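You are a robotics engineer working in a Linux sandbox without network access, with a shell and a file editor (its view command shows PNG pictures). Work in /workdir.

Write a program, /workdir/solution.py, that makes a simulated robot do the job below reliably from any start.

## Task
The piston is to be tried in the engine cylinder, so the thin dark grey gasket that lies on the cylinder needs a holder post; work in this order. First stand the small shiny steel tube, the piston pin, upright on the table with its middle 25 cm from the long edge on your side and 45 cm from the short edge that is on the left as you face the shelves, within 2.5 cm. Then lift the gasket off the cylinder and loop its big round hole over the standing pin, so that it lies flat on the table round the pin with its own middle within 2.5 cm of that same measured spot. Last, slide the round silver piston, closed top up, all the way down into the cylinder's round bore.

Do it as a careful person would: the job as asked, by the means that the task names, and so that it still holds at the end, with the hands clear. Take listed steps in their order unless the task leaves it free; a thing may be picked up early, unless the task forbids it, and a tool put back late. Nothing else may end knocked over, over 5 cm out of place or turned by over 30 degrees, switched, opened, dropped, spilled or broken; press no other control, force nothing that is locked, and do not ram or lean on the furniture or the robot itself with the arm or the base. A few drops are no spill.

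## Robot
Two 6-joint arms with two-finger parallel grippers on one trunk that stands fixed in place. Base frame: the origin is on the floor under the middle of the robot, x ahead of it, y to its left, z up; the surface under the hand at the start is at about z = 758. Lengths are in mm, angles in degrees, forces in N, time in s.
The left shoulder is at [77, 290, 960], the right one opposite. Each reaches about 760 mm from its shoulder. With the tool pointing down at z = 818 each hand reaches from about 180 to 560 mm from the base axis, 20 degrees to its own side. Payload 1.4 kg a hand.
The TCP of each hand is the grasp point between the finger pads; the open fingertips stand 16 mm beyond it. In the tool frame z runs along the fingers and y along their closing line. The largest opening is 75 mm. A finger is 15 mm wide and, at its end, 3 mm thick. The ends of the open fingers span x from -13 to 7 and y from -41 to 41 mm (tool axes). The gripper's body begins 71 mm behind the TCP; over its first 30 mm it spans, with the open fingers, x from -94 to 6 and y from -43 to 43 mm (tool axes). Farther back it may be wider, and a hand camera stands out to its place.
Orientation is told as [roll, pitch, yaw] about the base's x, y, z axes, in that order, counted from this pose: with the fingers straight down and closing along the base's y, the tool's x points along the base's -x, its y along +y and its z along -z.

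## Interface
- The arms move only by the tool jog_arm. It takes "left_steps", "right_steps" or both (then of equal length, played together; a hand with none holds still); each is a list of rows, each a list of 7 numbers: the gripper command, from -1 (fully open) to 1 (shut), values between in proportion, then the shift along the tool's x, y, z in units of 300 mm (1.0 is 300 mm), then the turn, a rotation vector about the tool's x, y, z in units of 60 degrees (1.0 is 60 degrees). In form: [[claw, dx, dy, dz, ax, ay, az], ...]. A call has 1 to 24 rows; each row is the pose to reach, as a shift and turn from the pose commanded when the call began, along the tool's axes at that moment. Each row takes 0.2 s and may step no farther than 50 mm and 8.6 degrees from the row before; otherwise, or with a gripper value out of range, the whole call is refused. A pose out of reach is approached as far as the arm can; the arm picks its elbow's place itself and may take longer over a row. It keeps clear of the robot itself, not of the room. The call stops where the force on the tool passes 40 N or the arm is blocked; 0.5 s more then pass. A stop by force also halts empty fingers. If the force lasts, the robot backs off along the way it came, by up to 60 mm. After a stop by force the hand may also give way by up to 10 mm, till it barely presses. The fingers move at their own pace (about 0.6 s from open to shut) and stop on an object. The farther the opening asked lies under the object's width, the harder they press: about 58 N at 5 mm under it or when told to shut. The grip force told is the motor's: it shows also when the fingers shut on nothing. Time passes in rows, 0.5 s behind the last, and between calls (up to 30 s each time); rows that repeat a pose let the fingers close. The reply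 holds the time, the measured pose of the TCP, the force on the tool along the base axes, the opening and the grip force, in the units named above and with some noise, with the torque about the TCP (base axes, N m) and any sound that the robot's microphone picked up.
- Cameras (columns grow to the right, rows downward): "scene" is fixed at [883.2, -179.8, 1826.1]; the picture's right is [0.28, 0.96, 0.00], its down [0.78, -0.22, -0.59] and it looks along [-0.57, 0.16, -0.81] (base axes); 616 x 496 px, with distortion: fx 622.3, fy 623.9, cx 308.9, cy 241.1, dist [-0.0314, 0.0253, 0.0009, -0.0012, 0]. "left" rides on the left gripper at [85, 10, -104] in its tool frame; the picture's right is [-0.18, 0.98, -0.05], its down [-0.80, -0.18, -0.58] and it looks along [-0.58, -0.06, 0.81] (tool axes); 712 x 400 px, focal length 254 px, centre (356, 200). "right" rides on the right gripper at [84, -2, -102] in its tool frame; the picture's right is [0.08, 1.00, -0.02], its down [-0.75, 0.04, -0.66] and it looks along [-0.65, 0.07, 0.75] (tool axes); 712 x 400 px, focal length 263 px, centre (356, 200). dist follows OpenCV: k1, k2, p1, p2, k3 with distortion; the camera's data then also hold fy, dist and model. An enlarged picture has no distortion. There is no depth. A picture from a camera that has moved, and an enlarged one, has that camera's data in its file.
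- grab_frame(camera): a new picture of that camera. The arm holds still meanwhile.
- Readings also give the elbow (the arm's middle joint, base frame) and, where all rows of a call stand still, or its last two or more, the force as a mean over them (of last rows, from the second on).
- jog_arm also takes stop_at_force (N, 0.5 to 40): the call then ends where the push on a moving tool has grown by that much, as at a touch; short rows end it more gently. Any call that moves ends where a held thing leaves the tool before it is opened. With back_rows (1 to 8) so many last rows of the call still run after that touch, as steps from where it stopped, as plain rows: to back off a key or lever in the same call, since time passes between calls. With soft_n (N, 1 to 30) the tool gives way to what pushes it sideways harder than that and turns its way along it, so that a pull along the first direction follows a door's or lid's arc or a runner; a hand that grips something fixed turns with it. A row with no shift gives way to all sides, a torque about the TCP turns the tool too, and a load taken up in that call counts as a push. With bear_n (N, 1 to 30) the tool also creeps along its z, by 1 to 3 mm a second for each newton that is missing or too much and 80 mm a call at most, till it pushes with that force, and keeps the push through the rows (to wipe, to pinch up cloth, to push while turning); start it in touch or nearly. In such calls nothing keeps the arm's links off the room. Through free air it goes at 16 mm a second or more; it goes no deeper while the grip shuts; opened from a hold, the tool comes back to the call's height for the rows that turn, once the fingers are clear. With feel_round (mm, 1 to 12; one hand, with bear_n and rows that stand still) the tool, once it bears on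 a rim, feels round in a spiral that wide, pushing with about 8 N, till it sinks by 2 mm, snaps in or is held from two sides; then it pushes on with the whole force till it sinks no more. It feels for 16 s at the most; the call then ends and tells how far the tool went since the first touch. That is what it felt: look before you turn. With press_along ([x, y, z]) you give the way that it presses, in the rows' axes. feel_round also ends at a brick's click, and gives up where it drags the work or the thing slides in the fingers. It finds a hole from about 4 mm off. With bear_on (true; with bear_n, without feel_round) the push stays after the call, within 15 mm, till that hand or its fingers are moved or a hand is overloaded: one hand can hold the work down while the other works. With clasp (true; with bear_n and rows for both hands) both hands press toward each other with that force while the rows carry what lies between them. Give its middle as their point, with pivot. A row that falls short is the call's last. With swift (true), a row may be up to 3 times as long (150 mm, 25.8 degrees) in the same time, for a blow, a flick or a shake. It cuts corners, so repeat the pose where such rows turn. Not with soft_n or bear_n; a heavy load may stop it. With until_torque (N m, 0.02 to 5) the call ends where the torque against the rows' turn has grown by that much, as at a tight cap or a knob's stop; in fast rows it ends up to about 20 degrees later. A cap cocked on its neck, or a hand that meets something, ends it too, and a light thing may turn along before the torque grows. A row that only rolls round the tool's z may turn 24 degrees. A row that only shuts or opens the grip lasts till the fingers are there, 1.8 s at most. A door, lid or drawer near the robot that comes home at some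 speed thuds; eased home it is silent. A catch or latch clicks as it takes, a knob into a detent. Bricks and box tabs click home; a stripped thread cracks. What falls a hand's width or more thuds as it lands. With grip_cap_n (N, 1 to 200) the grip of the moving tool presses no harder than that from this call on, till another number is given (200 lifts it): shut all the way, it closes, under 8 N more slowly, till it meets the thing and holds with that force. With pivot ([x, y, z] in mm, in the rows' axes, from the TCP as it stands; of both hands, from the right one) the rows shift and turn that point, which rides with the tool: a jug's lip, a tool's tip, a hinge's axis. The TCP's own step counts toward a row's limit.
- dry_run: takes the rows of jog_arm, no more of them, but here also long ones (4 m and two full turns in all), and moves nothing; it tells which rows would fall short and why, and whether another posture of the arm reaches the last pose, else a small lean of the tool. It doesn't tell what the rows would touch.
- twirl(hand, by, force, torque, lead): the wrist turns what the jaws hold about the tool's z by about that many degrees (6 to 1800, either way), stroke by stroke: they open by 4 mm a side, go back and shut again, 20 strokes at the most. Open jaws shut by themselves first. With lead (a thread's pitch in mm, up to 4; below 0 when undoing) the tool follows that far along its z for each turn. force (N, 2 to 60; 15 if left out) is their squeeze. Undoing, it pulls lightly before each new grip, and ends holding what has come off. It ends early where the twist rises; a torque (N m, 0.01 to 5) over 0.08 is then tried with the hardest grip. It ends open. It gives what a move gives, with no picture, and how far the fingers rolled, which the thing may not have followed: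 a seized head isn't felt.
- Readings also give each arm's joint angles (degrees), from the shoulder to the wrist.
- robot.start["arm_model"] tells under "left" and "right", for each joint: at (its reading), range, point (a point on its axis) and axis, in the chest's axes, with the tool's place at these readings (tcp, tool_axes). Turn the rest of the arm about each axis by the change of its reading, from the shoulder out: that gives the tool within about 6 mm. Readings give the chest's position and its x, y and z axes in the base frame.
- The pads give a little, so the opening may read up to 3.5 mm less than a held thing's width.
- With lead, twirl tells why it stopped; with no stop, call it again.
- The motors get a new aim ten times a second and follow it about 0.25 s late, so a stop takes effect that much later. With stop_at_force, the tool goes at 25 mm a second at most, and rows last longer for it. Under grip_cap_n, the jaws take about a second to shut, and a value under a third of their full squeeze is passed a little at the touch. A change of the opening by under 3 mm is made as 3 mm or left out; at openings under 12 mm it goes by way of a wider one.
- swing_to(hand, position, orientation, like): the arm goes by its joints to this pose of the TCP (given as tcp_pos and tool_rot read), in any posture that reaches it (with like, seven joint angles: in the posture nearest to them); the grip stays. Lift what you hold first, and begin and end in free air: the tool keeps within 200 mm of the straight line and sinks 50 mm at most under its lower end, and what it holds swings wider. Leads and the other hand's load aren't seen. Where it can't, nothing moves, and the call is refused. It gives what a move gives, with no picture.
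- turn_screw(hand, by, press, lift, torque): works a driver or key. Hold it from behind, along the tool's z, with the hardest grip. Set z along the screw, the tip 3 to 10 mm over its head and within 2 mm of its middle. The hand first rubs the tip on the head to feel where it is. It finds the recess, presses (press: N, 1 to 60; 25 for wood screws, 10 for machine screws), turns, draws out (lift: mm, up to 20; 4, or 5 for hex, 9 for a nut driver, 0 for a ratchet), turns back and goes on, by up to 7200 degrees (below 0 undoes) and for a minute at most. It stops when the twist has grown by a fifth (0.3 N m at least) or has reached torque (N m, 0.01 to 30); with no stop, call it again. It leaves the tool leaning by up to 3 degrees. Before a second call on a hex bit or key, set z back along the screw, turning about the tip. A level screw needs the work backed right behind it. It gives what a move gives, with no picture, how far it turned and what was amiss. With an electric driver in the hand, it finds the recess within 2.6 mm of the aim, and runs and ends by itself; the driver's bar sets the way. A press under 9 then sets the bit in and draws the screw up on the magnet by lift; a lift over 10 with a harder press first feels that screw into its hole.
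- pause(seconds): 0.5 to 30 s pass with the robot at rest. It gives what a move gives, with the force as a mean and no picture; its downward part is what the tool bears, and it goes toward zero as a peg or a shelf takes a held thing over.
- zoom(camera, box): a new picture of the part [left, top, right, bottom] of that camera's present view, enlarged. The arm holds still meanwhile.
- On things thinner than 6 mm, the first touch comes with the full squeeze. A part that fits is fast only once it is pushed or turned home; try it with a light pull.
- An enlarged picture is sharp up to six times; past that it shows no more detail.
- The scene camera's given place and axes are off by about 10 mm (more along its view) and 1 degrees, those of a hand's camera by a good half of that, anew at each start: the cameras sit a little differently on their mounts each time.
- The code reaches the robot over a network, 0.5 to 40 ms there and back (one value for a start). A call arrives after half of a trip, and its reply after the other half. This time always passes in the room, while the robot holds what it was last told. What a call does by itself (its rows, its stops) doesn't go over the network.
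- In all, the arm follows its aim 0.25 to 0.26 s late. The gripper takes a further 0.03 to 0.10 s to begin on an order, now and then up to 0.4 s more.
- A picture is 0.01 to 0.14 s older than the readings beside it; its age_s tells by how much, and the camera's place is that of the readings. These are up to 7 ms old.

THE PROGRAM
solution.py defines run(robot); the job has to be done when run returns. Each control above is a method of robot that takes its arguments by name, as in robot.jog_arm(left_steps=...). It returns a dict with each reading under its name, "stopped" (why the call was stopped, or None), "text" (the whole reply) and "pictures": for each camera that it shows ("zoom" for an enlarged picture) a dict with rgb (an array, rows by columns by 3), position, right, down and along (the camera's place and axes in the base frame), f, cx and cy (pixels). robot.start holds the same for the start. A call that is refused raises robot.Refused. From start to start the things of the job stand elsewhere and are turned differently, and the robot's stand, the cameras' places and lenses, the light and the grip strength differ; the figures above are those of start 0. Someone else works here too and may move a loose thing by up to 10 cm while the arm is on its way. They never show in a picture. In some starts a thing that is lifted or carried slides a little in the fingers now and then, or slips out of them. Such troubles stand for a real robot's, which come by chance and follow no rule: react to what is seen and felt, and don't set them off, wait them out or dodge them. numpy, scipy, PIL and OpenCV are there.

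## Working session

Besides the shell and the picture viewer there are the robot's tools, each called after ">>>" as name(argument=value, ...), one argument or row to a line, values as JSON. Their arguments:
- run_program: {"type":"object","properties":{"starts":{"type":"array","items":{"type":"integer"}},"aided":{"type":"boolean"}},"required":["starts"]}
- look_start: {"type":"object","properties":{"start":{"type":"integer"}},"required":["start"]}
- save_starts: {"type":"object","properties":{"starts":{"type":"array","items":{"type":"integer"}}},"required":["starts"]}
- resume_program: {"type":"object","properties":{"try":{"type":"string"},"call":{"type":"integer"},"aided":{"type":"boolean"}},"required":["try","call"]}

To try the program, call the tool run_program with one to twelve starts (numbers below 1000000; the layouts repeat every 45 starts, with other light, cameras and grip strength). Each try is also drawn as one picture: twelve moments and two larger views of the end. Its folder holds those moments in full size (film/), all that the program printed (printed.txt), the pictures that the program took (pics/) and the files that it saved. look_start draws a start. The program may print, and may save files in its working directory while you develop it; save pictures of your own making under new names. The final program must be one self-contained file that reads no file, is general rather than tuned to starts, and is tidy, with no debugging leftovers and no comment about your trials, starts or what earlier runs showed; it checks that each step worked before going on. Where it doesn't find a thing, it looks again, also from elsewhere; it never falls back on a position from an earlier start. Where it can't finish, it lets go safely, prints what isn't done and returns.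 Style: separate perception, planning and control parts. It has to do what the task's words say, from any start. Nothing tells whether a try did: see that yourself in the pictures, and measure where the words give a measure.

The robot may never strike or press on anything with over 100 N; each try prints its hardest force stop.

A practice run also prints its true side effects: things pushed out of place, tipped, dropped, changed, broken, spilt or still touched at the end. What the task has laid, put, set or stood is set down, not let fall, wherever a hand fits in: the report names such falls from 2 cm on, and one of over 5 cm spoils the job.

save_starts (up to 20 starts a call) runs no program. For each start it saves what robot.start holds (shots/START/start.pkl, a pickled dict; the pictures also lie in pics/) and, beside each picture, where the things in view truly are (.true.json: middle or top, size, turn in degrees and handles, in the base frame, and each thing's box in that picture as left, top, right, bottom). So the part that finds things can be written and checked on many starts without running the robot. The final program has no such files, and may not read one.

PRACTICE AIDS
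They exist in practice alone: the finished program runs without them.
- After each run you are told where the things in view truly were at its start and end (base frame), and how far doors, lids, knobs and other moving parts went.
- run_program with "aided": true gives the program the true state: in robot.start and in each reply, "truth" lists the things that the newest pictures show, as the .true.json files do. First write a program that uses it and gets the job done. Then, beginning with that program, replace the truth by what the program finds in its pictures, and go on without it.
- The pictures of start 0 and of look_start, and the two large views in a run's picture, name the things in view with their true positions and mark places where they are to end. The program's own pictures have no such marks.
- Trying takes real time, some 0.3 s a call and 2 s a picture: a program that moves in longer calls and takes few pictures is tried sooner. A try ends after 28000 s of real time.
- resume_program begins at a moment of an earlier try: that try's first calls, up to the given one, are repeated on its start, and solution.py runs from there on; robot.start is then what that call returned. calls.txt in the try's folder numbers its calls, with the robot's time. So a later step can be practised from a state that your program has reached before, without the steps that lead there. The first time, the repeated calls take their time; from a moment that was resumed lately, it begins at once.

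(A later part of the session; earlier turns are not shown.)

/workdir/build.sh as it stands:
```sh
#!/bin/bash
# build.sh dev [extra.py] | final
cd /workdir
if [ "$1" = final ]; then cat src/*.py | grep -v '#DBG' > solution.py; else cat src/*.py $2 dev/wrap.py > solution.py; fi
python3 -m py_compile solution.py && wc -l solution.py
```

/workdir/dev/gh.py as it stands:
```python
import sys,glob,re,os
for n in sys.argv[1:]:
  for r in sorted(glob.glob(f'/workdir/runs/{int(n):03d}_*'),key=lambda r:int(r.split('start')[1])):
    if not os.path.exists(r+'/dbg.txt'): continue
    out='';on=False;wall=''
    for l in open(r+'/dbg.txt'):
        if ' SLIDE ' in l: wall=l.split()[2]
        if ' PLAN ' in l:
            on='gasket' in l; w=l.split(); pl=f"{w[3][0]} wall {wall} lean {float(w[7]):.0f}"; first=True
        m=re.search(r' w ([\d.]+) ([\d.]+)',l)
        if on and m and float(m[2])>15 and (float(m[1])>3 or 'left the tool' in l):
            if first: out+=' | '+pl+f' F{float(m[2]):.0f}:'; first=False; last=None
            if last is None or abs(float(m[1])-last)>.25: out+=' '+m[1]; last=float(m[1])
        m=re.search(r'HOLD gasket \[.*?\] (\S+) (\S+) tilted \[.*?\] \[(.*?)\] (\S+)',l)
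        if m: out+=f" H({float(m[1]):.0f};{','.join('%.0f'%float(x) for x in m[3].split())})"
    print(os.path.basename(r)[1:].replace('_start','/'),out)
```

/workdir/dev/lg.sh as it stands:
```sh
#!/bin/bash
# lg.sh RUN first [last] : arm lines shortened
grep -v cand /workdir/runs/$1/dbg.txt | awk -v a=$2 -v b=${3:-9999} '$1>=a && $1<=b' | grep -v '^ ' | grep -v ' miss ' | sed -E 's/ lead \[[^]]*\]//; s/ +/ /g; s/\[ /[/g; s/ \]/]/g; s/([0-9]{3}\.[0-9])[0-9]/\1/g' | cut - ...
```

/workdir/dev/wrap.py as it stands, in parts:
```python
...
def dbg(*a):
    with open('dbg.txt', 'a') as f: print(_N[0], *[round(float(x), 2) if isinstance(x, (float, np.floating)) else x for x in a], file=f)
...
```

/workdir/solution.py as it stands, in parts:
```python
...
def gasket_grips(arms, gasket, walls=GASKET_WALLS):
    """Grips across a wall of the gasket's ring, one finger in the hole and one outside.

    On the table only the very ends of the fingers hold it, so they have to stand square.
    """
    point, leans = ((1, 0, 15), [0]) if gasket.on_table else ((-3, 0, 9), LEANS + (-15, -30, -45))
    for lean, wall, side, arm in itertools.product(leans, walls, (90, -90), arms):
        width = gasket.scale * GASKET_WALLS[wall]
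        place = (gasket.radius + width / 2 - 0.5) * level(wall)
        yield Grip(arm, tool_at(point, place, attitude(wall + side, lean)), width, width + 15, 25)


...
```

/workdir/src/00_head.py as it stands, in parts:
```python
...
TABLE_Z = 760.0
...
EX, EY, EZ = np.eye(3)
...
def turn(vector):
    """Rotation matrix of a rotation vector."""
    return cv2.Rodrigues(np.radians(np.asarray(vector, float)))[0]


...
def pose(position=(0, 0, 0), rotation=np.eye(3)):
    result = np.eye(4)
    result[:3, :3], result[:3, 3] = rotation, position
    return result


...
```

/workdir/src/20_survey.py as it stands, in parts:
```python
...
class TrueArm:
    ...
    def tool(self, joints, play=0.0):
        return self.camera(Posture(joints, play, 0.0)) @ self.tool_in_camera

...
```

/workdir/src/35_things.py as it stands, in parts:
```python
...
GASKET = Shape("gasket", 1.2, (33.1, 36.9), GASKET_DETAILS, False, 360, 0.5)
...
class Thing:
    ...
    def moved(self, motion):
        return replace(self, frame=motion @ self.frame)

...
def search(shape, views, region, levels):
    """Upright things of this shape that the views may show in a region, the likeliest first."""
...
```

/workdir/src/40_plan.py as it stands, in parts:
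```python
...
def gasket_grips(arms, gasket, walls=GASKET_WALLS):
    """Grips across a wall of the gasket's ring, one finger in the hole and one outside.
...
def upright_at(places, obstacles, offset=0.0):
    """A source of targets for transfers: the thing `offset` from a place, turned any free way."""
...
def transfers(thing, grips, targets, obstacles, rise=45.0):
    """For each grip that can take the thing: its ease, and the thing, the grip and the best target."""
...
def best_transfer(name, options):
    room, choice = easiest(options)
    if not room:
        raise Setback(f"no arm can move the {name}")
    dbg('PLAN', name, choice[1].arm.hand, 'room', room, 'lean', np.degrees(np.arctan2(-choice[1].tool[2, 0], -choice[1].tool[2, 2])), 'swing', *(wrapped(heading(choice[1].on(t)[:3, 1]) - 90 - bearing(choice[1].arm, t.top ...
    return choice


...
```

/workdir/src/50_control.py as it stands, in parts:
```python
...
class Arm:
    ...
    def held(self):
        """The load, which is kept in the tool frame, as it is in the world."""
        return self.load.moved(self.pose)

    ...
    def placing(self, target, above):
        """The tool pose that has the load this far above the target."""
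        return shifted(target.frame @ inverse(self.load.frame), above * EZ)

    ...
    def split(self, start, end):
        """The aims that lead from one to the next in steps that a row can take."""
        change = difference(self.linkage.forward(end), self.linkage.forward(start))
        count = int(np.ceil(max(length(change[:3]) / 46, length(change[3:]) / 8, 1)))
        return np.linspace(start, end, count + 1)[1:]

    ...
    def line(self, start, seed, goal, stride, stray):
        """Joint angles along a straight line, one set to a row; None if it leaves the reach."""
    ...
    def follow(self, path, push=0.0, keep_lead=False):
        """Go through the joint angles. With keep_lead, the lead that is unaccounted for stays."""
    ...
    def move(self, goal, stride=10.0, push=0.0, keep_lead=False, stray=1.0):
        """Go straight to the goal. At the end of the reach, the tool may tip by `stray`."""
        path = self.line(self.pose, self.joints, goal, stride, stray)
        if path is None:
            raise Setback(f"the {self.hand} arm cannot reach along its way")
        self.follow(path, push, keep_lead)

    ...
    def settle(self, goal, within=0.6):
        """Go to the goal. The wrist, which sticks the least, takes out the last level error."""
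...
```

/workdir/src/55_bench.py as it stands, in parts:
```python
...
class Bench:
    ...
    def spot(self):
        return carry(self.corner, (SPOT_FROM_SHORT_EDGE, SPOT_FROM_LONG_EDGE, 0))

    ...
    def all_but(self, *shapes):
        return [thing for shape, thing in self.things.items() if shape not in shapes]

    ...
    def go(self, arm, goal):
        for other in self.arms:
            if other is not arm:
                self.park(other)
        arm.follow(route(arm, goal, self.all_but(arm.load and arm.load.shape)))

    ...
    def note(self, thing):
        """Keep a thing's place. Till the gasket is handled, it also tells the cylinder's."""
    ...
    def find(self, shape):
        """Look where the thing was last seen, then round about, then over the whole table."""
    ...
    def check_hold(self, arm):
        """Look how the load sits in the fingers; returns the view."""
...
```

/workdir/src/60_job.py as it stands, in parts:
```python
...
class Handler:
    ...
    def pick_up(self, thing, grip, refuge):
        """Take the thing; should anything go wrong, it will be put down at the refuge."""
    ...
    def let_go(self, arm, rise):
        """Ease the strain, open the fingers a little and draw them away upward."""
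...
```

```bash
cd /workdir && cat dev/resume.py; cat dev/drop.py; for s in 039_start68:152:163 040_start52:140:160; do IFS=: read a b c <<<$s; dev/lg.sh $a $b $c | grep -v tongue | cut -c1-120; done
```

```text
"""resume.py RUN CALL 'code using job, bench, arm' : builds a solution.py that goes on from there."""
import sys,pickle,base64,os,zlib
run,call,code=sys.argv[1],int(sys.argv[2]),sys.argv[3]
first=sys.argv[4] if len(sys.argv)>4 else run
st=pickle.load(open(f'/workdir/runs/{first}/log.pkl','rb'))[0][2]; st.pop('truth',None)
S=pickle.loads(pickle.load(open(f'/workdir/runs/{run}/states.pkl','rb'))[call])
blob=base64.b64encode(zlib.compress(pickle.dumps((st,S))))
open('/workdir/dev/_res.py','w').write(f'''

def run(robot):
    import pickle, base64, zlib
    global find_fingers
    st, S = pickle.loads(zlib.decompress(base64.b64decode({blob!r})))
    for p in st['pictures'].values(): p['rgb'] = np.zeros((400, 712, 3), np.uint8)
    robot.start = st; find_fingers = lambda *a: None
    job = Job(robot); bench = job.bench; bench.corner = S.get('corner'); SH = dict(pin=PIN, piston=PISTON, gasket=GASKET, cylinder=CYLINDER)
    bench.handled = {{SH[k] for k in S['handled']}}; bench.measured = {{SH[k] for k in S['sizes']}}; handler = job.handler
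    un = lambda t: t and Thing(dict(pin=PIN, piston=PISTON, gasket=GASKET, cylinder=CYLINDER)[t[0]], *t[1:])
    bench.things = {{t.shape: t for t in map(un, S['things'])}}
    for a, d in zip(bench.arms, S['arms']):
        a.true.errors, a.true.tool_in_camera, a.load = d['errors'], d['tic'], un(d['load']); a.__dict__.update(d['d'])
    bench.cameras.survey.add = bench.cameras.survey.polish = lambda *a, **k: None
    arm = min(bench.arms, key=lambda a: a.position[2])
    {code}
''')
os.system('/workdir/build.sh dev dev/_res.py')
exec(open('/workdir/dev/peg.py').read())
from collections import Counter
def model(mu):
    A=f'<mesh name="body" vertex="{f3(np.array([32*level(a)+z*EZ for a in np.arange(0,360,6) for z in (0,-32)])/1000)}"/>'; x='<geom type="mesh" mesh="body"/>'
    for i,a in enumerate(np.r_[-54:54:18,126:234:18]): A+=f'<mesh name="t{i}" vertex="{wedge(29,32,a,a+18,-37.5,-25,4)}"/>'; x+=f'<geom type="mesh" mesh="t{i}"/>'
    c=''; D=polyline(DECK,1,True)[0]; rad=lambda a: length(D[np.abs(wrapped(heading(D.T)-a)).argmin()])
    for a in range(0,360,15):
        A+=f'<mesh name="c{a}" vertex="{f3(np.array([r*level(b)+z*EZ for b in (a,a+15) for r in (32.4,rad(b)) for z in (0,67)])/1000)}"/>'; c+=f'<geom type="mesh" mesh="c{a}"/>'
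    return mujoco.MjModel.from_xml_string(f'<mujoco><option timestep=".002" cone="elliptic" impratio="10"/><default><geom friction="{mu}" solref=".005 1"/></default><asset>{A}</asset><worldbody><geom type="plane" size="2 2 .1"/>{c}<body><freejoint/><inertial pos="0 0 -.014" mass=".13" diaginertia="6e-5 6e-5 9e-5"/>{x}</body></worldbody></mujoco>')
m=model(.7); rng=np.random.default_rng(0)
for h in (5,18):
  for r in range(10,100,8):
    C=Counter()
    for i in range(12):
        d=mujoco.MjData(m); a=rng.uniform(90,270); d.qpos[:3]=((r+rng.uniform(-4,4))*level(a)+(67+37.5+h)*EZ)/1000; y=rng.uniform(0,np.pi); d.qpos[3:]=np.cos(y),0,0,np.sin(y); d.qvel[:3]=-.07*level(a)
        mujoco.mj_step(m,d,1500); t=np.degrees(np.arccos(d.xmat[1][8])); z=d.xipos[1][2]*1000
        C[('deck' if z>60 else 'table')+str(int(round(t/15)*15))+('roll' if length(d.qvel[:2])>.01 else '')]+=1
    print(h,r,dict(C))
152 r 311.3 [254.3 -443.4 996.4] F [0.8 0.5 -0.6] w 0.0 38.8 
153 r 312.8 [231.1 -480.0 1003.9] F [-0.1 2.7 -0.6] w 0.0 39.4 
154 l 318.2 [389.4 121.3 820.8] F [-2.4 2.2 0.8] w 74.8 0.1 
155 GLANCE piston [392.3 120.3 796.1] [2.13 -0.12 -1.] 106.4 0.92
156 l 320.1 [391.9 120.2 804.1] F [0.6 1.3 2.3] w 74.8 0.1 
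157 l 322.1 [391.5 120.5 775.9] F [0.2 -0.4 1.9] w 74.8 0.1 
158 l 323.4 [391.4 120.7 775.3] F [-1.3 0.9 2.4] w 64.5 58.3 
159 l 325.3 [392.4 120.4 775.7] F [0.4 0. -3.4] w 64.5 57.8 
160 TRUTH {'piston': ([392.0, 121.0, 799.0], 16.0, 0)}
160 HOLD piston [0.42 -0.35 0.31] -3.09 0.85 tilted [0.47 -0.36 0.29] [-0.08 -0.05] 0.83
161 l 328.5 [403.1 112.4 845.6] F [-1.1 0. -0.5] w 0.0 41.0 stopped in row 5 (left hand): the held thing left the tool; 
162 l 329.2 [403.2 112.7 845.6] F [0.6 -0.2 0.3] w 0.0 41.1 
162 SETBACK the left arm stopped (stopped in row 5 (left hand): the held thing left the tool; the commanded pose is now 
163 l 330.7 [401.4 113.7 862.9] F [0.6 -1.1 0.1] w 0.0 41.3 
140 MEASURE gasket [347.0 194.4 761.6] [-0.14 -1.29 0.46] 71.98 1.02 0.92 0.9 tilted 0.55 0.92
141 l 288.4 [231.2 480.3 1004.7] F [0.1 -1.8 -1.5] w 30.5 0.1 
142 r 293.2 [438.0 -203.1 883.2] F [-5.3 -1.7 -0.9] w 0.0 40.2 
143 TRUTH {'st pin': ([351.0, 207.0, 786.0], -144.0, 0), 'gasket': ([353.0, 211.0, 765.0], 72.0, 0)}
145 r 298.4 [443.4 -223.4 879.0] F [5.5 0.8 1.4] w 0.0 40.4 
147 MEASURE piston [428.0 -217.3 796.5] [1.8 -0.16 -0.52] 30.84 0.99 0.97 0.91 tilted 0.52 0.97
147 UNDONE ['slide the piston into the bore']
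148 r 304.8 [499.1 -59.61 913.9] F [-6. -4. -2.5] w 0.0 39.2 
151 r 310.1 [492.8 -47.43 914.4] F [-3.4 -2.9 -1.2] w 0.0 40.1 
153 MEASURE cylinder [492.8 -33.7 825.6] [0.32 1.52 -0.4] -48.21 0.99 0.88 0.97 tilted 0.67 0.88
153 PLAN piston right room 1.0 lean 20.0 swing 0.0 0.0
154 r 313.8 [493.1 -47.65 914.2] F [1.7 1. 1.] w 74.9 0.1 
155 r 317.2 [427.6 -216.8 817.8] F [3.9 2.7 0.] w 74.9 0.0 
156 GLANCE piston [429.1 -219.5 797.1] [1.11 -2.19 0.65] 120.5 0.93
157 r 319.2 [428.7 -217.4 806.5] F [-0.9 0.9 1.9] w 74.9 0.1 
158 r 320.1 [428.3 -218.6 806.4] F [-1. 1.7 -2.4] w 74.9 0.2 
159 r 322.1 [427.9 -219.6 778.3] F [-0.7 1.5 3.7] w 74.9 0.0 
160 r 323.4 [427.9 -219.3 778.3] F [-0.3 0.6 0.9] w 61.9 52.1 
```

```bash
cd /workdir && python3 dev/resume.py 040_start45 98 'job.loop_gasket(); bench.cameras.look(arm)' && sed -i 's/((-3, 0, 9), LEANS/((-3, 0, 3), LEANS/' solution.py && grep -n '(-3, 0, 3)' solution.py; sed -n '/^def gripper_hulls/,/^$/p' src/10_view.py
```

```text
2425 solution.py
1438:    point, leans = ((1, 0, 15), [0]) if gasket.on_table else ((-3, 0, 3), LEANS + (-15, -30, -45))
def gripper_hulls(opening):
    """Corners of convex bodies that enclose the fingers and the palm, in the tool frame."""
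    ends = [(7, 0, 16), (7, 3.5, 16), (-5, 0, 16), (-5, 3.5, 16)]
    knees = [(7, 0, -11), (7, 8.5, -11), (-30, 0, -11), (-30, 6, -11)]
    roots = [(7, 2, -65), (7, 27, -65), (7, 27, -52), (-75, 2, -52), (-75, 12, -52)]
    fingers = [(np.array(part) + opening / 2 * EY) * [1, side, 1]
               for part in (ends + knees, knees + roots) for side in (1, -1)]
    half = max(opening / 2 + 27, 45)
    return fingers + [np.array(list(itertools.product((7, -94), (-half, half), (-53, -110))))]
```

>>> resume_program(
  try="040_start45",
  call=98,
  aided=true,
)

```text
start 45: the program ran to its end; ended at 252 s after 24 calls; force stops 0; side effects: none; picture: runs/041_start45/film.png
truly, at the start (base frame, mm): wrist pin middle [491.0, 84.0, 782.0], turned 175.0 degrees; folding table top top [580.0, -342.0, 758.0], turned -92.0 degrees; steel head gasket middle [354.0, -162.0, 825.0], turned -92.0 degrees; piston middle [257.0, -20.0, 776.0], turned -75.0 degrees; cylinder bore top [355.0, -147.0, 758.0], turned -104.0 degrees; engine cylinder middle [354.0, -150.0, 791.0], turned -92.0 degrees; cylinder stud middle [556.0, 451.0, 761.0], turned -89.0 degrees; cylinder stud middle [558.0, 491.0, 761.0], turned -93.0 degrees; cylinder stud middle [563.0, 471.0, 761.0], turned -91.0 degrees; cylinder stud middle [565.0, 511.0, 761.0], turned -95.0 degrees; head nut middle [587.0, 10.0, 762.0], turned 36.0 degrees; head nut middle [630.0, -42.0, 762.0], turned -28.0 degrees; head nut middle [623.0, 18.0, 762.0], turned -30.0 degrees; spark plug middle [663.0, 301.0, 833.0], turned -102.0 degrees
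truly, at the end (base frame, mm): wrist pin middle [391.0, 125.0, 782.0], turned 175.0 degrees; steel head gasket middle [395.0, 131.0, 758.0], turned 48.0 degrees; piston middle [257.0, -20.0, 776.0], turned -75.0 degrees; head nut middle [587.0, 10.0, 762.0], turned 36.0 degrees; engine cylinder middle [355.0, -150.0, 791.0], turned -92.0 degrees; head nut middle [623.0, 18.0, 762.0], turned -30.0 degrees; head nut middle [630.0, -42.0, 762.0], turned -28.0 degrees; head nut middle [677.0, 16.0, 762.0], turned -128.0 degrees; cylinder head middle [659.0, 285.0, 791.0], turned -102.0 degrees; spark plug middle [663.0, 301.0, 833.0], turned -102.0 degrees; cylinder stud middle [556.0, 451.0, 761.0], turned -89.0 degrees; cylinder stud middle [558.0, 491.0, 761.0], turned -93.0 degrees; cylinder stud middle [563.0, 471.0, 761.0], turned -91.0 degrees; cylinder stud middle [565.0, 511.0, 761.0], turned -95.0 degrees
truly, parts that move: small torque wrench setting grip turns from 0 (shut) to 270 (open) degrees: 0 at the start, 0 to 0 on the way, 0 at the end
```

```bash
cd /workdir && dev/lg.sh 041_start45 0 24 | cut -c1-130; python3 dev/gh.py 41
```

```text
0 TRUTH {'st pin': ([391.0, 125.0, 782.0], 175.0, 0), 'gasket': ([356.0, -127.0, 825.0], -91.0, 0), 'piston': ([257.0, -20.0, 776.
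0 SLIDE 180 [-1.21 4.14 -0.]
0 PLAN gasket right room 1.0 lean -0.0 swing -33.44 84.9
1 r 215.6 [355.2 -149.5 854.4] F [-2.2 -1.2 -0.7] w 33.1 0.0 
2 r 218.2 [349.3 -74.14 850.2] F [-3. -2.3 -0.8] w 33.1 0.1 
3 GLANCE gasket [353.2 -113.9 828.2] [-0.33 0.55 -0.47] -91.09 0.9
4 r 220.0 [349.1 -72.96 835.1] F [-0.6 -0.4 0.1] w 33.1 0.0 
5 r 221.7 [349.1 -72.88 817.2] F [-0.1 -1.1 1.7] w 33.1 0.0 
6 r 223.8 [349.1 -72.89 816.1] F [1.2 -0.7 0.4] w 18.7 21.6 
7 r 225.8 [352.7 -114.4 844.9] F [-0.6 -0.6 -1.3] w 18.7 22.9 
8 TRUTH {'gasket': ([355.0, -127.0, 843.0], -92.0, 1), 'linder': ([355.0, -150.0, 791.0], -92.0, 0)}
8 HOLD gasket [-0.85 -0.11 1.21] -1.15 0.86 tilted [-0.39 -0.3 0.37] [-0.24 0.66] 0.89
9 r 231.6 [394.0 77.39 869.9] F [-7.3 -12. -1.9] w 18.7 22.4 
10 r 233.8 [385.6 114. 830.5] F [-0.6 -1. 0.7] w 18.7 21.7 
11 TRUTH {'gasket': ([396.0, 130.0, 827.0], 47.0, 1)}
11 HOLD gasket [-0.67 2.17 -5.32] -0.82 0.66 tilted [-0.52 0.4 -1.91] [1.67 1.18] 0.86
12 r 236.9 [384.3 116.0 783.1] F [0.7 -0.7 1.] w 18.7 21.9 
13 r 238.0 [383.7 112.9 776.4] F [-4.6 -5.1 0.6] w 18.7 21.8 
14 r 239.2 [384.0 115.6 781.7] F [-3.5 -4.8 0.9] w 18.7 21.4 
15 r 240.3 [384.1 116.3 779.6] F [-0.7 0.3 1.2] w 18.7 22.1 
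16 r 241.4 [382.6 114.1 776.1] F [0.1 0.3 0.8] w 18.7 21.7 
17 r 242.6 [383.0 114.5 774.7] F [-3.2 -4.5 0.8] w 18.7 21.8 
18 r 243.7 [384.7 115.4 773.2] F [1.8 2.9 3.4] w 18.7 22.1 
19 r 244.8 [384.6 115.3 773.1] F [-0.5 0. 2.1] w 18.7 22.2 
20 r 246.0 [384.5 115.2 772.8] F [-3.5 -5. 0.9] w 18.7 21.9 
21 r 247.5 [360.8 81.59 761.6] F [1.4 2. 1.2] w 18.7 21.9 
22 r 248.8 [361.9 83.31 762.1] F [-0.5 1. 0.5] w 31.0 0.1 
23 r 251.6 [360.9 83.54 827.6] F [0.9 1.2 -2.] w 31.0 0.1 
24 TRUTH {'gasket': ([395.0, 131.0, 758.0], 48.0, 0)}
24 real 65.78 cpu 3.0
41/45  | r wall 180 lean -0 F22: 18.7 H(-1;-0,1) H(-1;2,1)
```

```bash
cd /workdir && cat > /tmp/code.txt <<'E'
home = bench.things[GASKET]
    place = np.r_[bench.spot[:2], TABLE_Z]
    _, g0, target = best_transfer('g', transfers(home, gasket_grips(bench.arms, home, [180]), upright_at([place], bench.all_but(GASKET), -11), bench.all_but(GASKET), 70))
    for x, z, F in VARIANTS:
        dbg('VARIANT', x, z, F)
        grip = replace(g0, tool=g0.tool @ pose((-3 - x, 0, 9 - z)), squeeze=F)
        handler.pick_up(bench.things[GASKET], grip, home)
        bench.go(grip.arm, grip.arm.placing(target, 80)); bench.check_hold(grip.arm)
        bench.go(grip.arm, grip.arm.placing(home, 25)); bench.check_hold(grip.arm)
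        grip.arm.settle(grip.arm.placing(home, 20), 1); grip.arm.move(grip.arm.placing(home, 1), 5); handler.let_go(grip.arm, 30)
E
python3 dev/resume.py 040_start45 98 "$(sed 's/VARIANTS/[(-3,3,25),(-5,5,25),(-1,5,25),(-3,6,25),(-6,9,25),(0,9,25),(-3,9,12),(-3,9,25),(-3,9,25),(-3,9,40),(-3,12,25)]/' /tmp/code.txt)"
```

```text
2434 solution.py
```

>>> resume_program(
  try="040_start45",
  call=98,
  aided=true,
)

```text
start 45: the program crashed; ended at 272 s after 32 calls; force stops 0; side effects: none; picture: runs/042_start45/film.png
truly, at the start (base frame, mm): wrist pin middle [491.0, 84.0, 782.0], turned 175.0 degrees; folding table top top [580.0, -342.0, 758.0], turned -92.0 degrees; steel head gasket middle [354.0, -162.0, 825.0], turned -92.0 degrees; piston middle [257.0, -20.0, 776.0], turned -75.0 degrees; cylinder bore top [355.0, -147.0, 758.0], turned -104.0 degrees; engine cylinder middle [354.0, -150.0, 791.0], turned -92.0 degrees; cylinder stud middle [556.0, 451.0, 761.0], turned -89.0 degrees; cylinder stud middle [558.0, 491.0, 761.0], turned -93.0 degrees; cylinder stud middle [563.0, 471.0, 761.0], turned -91.0 degrees; cylinder stud middle [565.0, 511.0, 761.0], turned -95.0 degrees; head nut middle [587.0, 10.0, 762.0], turned 36.0 degrees; head nut middle [630.0, -42.0, 762.0], turned -28.0 degrees; head nut middle [623.0, 18.0, 762.0], turned -30.0 degrees; spark plug middle [663.0, 301.0, 833.0], turned -102.0 degrees
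truly, at the end (base frame, mm): wrist pin middle [391.0, 125.0, 782.0], turned 175.0 degrees; steel head gasket middle [387.0, -29.0, 758.0], turned -53.0 degrees; piston middle [257.0, -20.0, 776.0], turned -75.0 degrees; engine cylinder middle [354.0, -150.0, 791.0], turned -92.0 degrees; head nut middle [587.0, 10.0, 762.0], turned 36.0 degrees; head nut middle [623.0, 18.0, 762.0], turned -30.0 degrees; head nut middle [630.0, -42.0, 762.0], turned -28.0 degrees; head nut middle [677.0, 16.0, 762.0], turned -128.0 degrees; cylinder stud middle [556.0, 451.0, 761.0], turned -89.0 degrees; cylinder stud middle [558.0, 491.0, 761.0], turned -93.0 degrees; cylinder stud middle [563.0, 471.0, 761.0], turned -91.0 degrees; cylinder stud middle [565.0, 511.0, 761.0], turned -95.0 degrees; cylinder head middle [659.0, 285.0, 791.0], turned -102.0 degrees; spark plug middle [663.0, 301.0, 833.0], turned -102.0 degrees
Traceback (most recent call last):
  File "solution.py", line 2432, in run
    try: _run(rec)
         ~~~~^^^^^
  File "solution.py", line 2389, in run
    bench.go(grip.arm, grip.arm.placing(home, 25)); bench.check_hold(grip.arm)
    ~~~~~~~~^^^^^^^^^^^^^^^^^^^^^^^^^^^^^^^^^^^^^^
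  File "solution.py", line 1873, in go
    arm.follow(route(arm, goal, self.all_but(arm.load and arm.load.shape)))
    ~~~~~~~~~~^^^^^^^^^^^^^^^^^^^^^^^^^^^^^^^^^^^^^^^^^^^^^^^^^^^^^^^^^^^^^
  File "solution.py", line 1721, in follow
    self.play_rows(aims + aims[-1:] * 2)
    ~~~~~~~~~~~~~~^^^^^^^^^^^^^^^^^^^^^^
  File "solution.py", line 1658, in play_rows
    raise Setback(f"the {self.hand} arm stopped ({reply['stopped']})")
<run_path>.Setback: the right arm stopped (stopped in row 18 (right hand): the held thing left the tool; the commanded pose is now the measured one)
```

```bash
cd /workdir && cat > dev/var.py <<'E'
import sys,re
out='';last=0
for l in open(f'/workdir/runs/{sys.argv[1]}/dbg.txt'):
    if 'VARIANT' in l: out+='\n'+l.strip()+':'; last=0
    m=re.search(r' w ([\d.]+) ([\d.]+)',l)
    if m and float(m[2])>4 and abs(float(m[1])-last)>.15: out+=' '+m[1]; last=float(m[1])
    m=re.search(r'HOLD gasket \[.*?\] (\S+) (\S+) tilted \[(.*?)\] \[(.*?)\] (\S+)',l)
    if m: out+=f" H({float(m[1]):.0f};z{float(m[3].split()[2]):.0f};{','.join('%.0f'%float(x) for x in m[4].split())})"
print(out)
E
python3 dev/var.py 042_start45; tail -5 runs/042_start45/dbg.txt | cut -c1-200
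```

```text
0 VARIANT -3 3 25: 18.7 H(-1;z0;-0,-0) H(0;z-0;0,-0) H(-0;z-1;-0,-0)
19 VARIANT -5 5 25: 18.7 16.9 H(-12;z-5;6,-7) H(-1;z-2;-2,0) 0.0
  File "solution.py", line 1658, in play_rows
    raise Setback(f"the {self.hand} arm stopped ({reply['stopped']})")
<run_path>.Setback: the right arm stopped (stopped in row 18 (right hand): the held thing left the tool; the commanded pose is now the measured one)

32 real 108.53 cpu 5.04
```

```bash
cd /workdir && cat > /tmp/code.txt <<'E'
home = bench.things[GASKET].moved(pose((0, 2, 0)))
    place = np.r_[bench.spot[:2], TABLE_Z]
    _, g0, target = best_transfer('g', transfers(home, gasket_grips(bench.arms, home, [180]), upright_at([place], bench.all_but(GASKET), -11), bench.all_but(GASKET), 70))
    arm = g0.arm
    for x, z, F, lean in VARIANTS:
        dbg('VARIANT', x, z, F, lean)
        grip = replace(g0, tool=g0.tool @ pose((-3, 0, 9), turn(-lean * EY)) @ pose((-x, 0, -z)), squeeze=F)
        try:
            handler.pick_up(bench.things[GASKET], grip, home)
            p = arm.pose; c = arm.held.top
            bad = arm.held.tilt > 4
            if not bad:
                path = [arm.joints]
                for a, h in ((25, 15), (-15, 0), (25, 15), (0, 0)):
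                    path += arm.line(arm.true.tool(path[-1]), path[-1], pose(c + h * EZ, turn(a * EZ)) @ pose(-c) @ p, 22, 5)
                arm.follow(path); bench.check_hold(arm)
            arm.settle(arm.placing(home, 12), 1.5); arm.move(arm.placing(home, 1), 5); handler.let_go(arm, 30)
        except Setback as e:
            dbg('SETBACK', e); handler.let_go(arm, 40); bench.note(home); bench.find(GASKET)
E
python3 dev/resume.py 040_start45 98 "$(sed 's/VARIANTS/[(x,z,F,0) for F in (25,10) for z in (1,5,9) for x in (3,0,-3,-6,-9)]/' /tmp/code.txt)"
```

```text
2443 solution.py
```

>>> resume_program(
  try="040_start45",
  call=98,
  aided=true,
)

```text
start 45: the program ran to its end; ended at 1029 s after 492 calls; force stops 0; side effects: none; picture: runs/043_start45/film.png
truly, at the start (base frame, mm): wrist pin middle [491.0, 84.0, 782.0], turned 175.0 degrees; folding table top top [580.0, -342.0, 758.0], turned -92.0 degrees; steel head gasket middle [354.0, -162.0, 825.0], turned -92.0 degrees; piston middle [257.0, -20.0, 776.0], turned -75.0 degrees; cylinder bore top [355.0, -147.0, 758.0], turned -104.0 degrees; engine cylinder middle [354.0, -150.0, 791.0], turned -92.0 degrees; cylinder stud middle [556.0, 451.0, 761.0], turned -89.0 degrees; cylinder stud middle [558.0, 491.0, 761.0], turned -93.0 degrees; cylinder stud middle [563.0, 471.0, 761.0], turned -91.0 degrees; cylinder stud middle [565.0, 511.0, 761.0], turned -95.0 degrees; head nut middle [587.0, 10.0, 762.0], turned 36.0 degrees; head nut middle [630.0, -42.0, 762.0], turned -28.0 degrees; head nut middle [623.0, 18.0, 762.0], turned -30.0 degrees; spark plug middle [663.0, 301.0, 833.0], turned -102.0 degrees
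truly, at the end (base frame, mm): wrist pin middle [391.0, 125.0, 782.0], turned 175.0 degrees; folding table top top [580.0, -342.0, 758.0], turned -92.0 degrees; steel head gasket middle [356.0, -125.0, 825.0], turned -91.0 degrees; piston middle [257.0, -20.0, 776.0], turned -75.0 degrees; engine cylinder middle [354.0, -150.0, 791.0], turned -92.0 degrees; head nut middle [587.0, 10.0, 762.0], turned 36.0 degrees; head nut middle [623.0, 18.0, 762.0], turned -30.0 degrees; cylinder stud middle [556.0, 451.0, 761.0], turned -89.0 degrees; cylinder stud middle [558.0, 491.0, 761.0], turned -93.0 degrees; cylinder stud middle [563.0, 471.0, 761.0], turned -91.0 degrees; cylinder stud middle [565.0, 511.0, 761.0], turned -95.0 degrees
```

```bash
cd /workdir && python3 dev/var.py 043_start45; grep SETB runs/043_start45/dbg.txt | cut -c1-100
```

```text
0 VARIANT 3 1 25 0: 13.7 H(11;z0;-0,-0) H(0;z-0;0,-0)
17 VARIANT 0 1 25 0: 18.4 H(9;z-0;-0,0) 13.7 H(14;z-4;0,-4)
34 VARIANT -3 1 25 0: 19.4 H(3;z0;-0,-0) H(-0;z0;-0,-0)
50 VARIANT -6 1 25 0: 19.4 H(-0;z1;-0,0) H(-0;z-0;-0,-0)
66 VARIANT -9 1 25 0: 18.4 H(-8;z0;-1,0) 16.6 H(-9;z-6;2,-13) 14.8
83 VARIANT 3 5 25 0:
95 VARIANT 0 5 25 0: 18.7 H(2;z-0;-0,0) H(-0;z-0;-0,-0)
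111 VARIANT -3 5 25 0: 18.7 H(-1;z-1;-0,0) H(-0;z-0;-0,-0)
128 VARIANT -6 5 25 0: 18.4 H(-5;z-0;-1,0) H(-0;z-1;-1,0)
144 VARIANT -9 5 25 0: 17.6 H(-10;z-1;-1,-0) 13.3 H(6;z-6;15,-17)
161 VARIANT 3 9 25 0:
173 VARIANT 0 9 25 0: 18.0 H(1;z-1;-1,-0) H(0;z-1;-1,-0)
190 VARIANT -3 9 25 0: 18.4 H(-3;z-0;-0,-0) 18.0 H(-2;z-2;3,-2)
206 VARIANT -6 9 25 0: 16.9 13.7 H(-2;z-4;0,0) H(-6;z-4;-0,-1)
222 VARIANT -9 9 25 0: 13.3 H(-21;z-0;-0,0) H(-4;z-6;-7,-5)
238 VARIANT 3 1 10 0: 17.6 H(11;z-1;0,0) H(-0;z0;0,0)
255 VARIANT 0 1 10 0: 19.4 H(6;z0;-0,-0) H(0;z0;-0,-0)
271 VARIANT -3 1 10 0: 19.8 H(2;z0;-0,0) H(0;z-0;-0,0)
287 VARIANT -6 1 10 0: 19.1 H(-2;z-0;-0,-0) H(-0;z-0;-0,-0)
303 VARIANT -9 1 10 0: 19.1 H(-5;z-0;-0,-0) 18.7 H(-3;z-2;3,-3)
319 VARIANT 3 5 10 0: 17.3 H(13;z0;-0,0) 15.1 H(3;z-3;0,-3)
337 VARIANT 0 5 10 0: 19.1 H(3;z-1;-0,-0) H(-0;z0;-0,-0)
353 VARIANT -3 5 10 0: 19.1 H(-1;z0;-0,-0) H(0;z0;-0,-0)
369 VARIANT -6 5 10 0: 18.7 H(-5;z0;-0,0) H(-1;z-3;-2,-3)
385 VARIANT -9 5 10 0: 17.3
408 VARIANT 3 9 10 0: 18.0 H(9;z-0;-0,-0) H(-0;z0;-0,-0)
425 VARIANT 0 9 10 0: 18.0 H(0;z-0;-0,0) H(0;z-1;-0,-0)
442 VARIANT -3 9 10 0: 18.0 H(-1;z-0;-0,1) H(-0;z-2;-0,1)
458 VARIANT -6 9 10 0: 17.6 H(-8;z-1;-0,-0) 14.8 H(7;z5;19,-2) 14.4 13.7
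475 VARIANT -9 9 10 0: 13.7 H(-21;z-0;-0,1) H(-1;z-1;-0,1)
86 SETBACK the gasket is not where it was
164 SETBACK the gasket is not where it was
393 SETBACK the right arm stopped (stopped in row 7 (right hand): the held thing left the tool; the 
```

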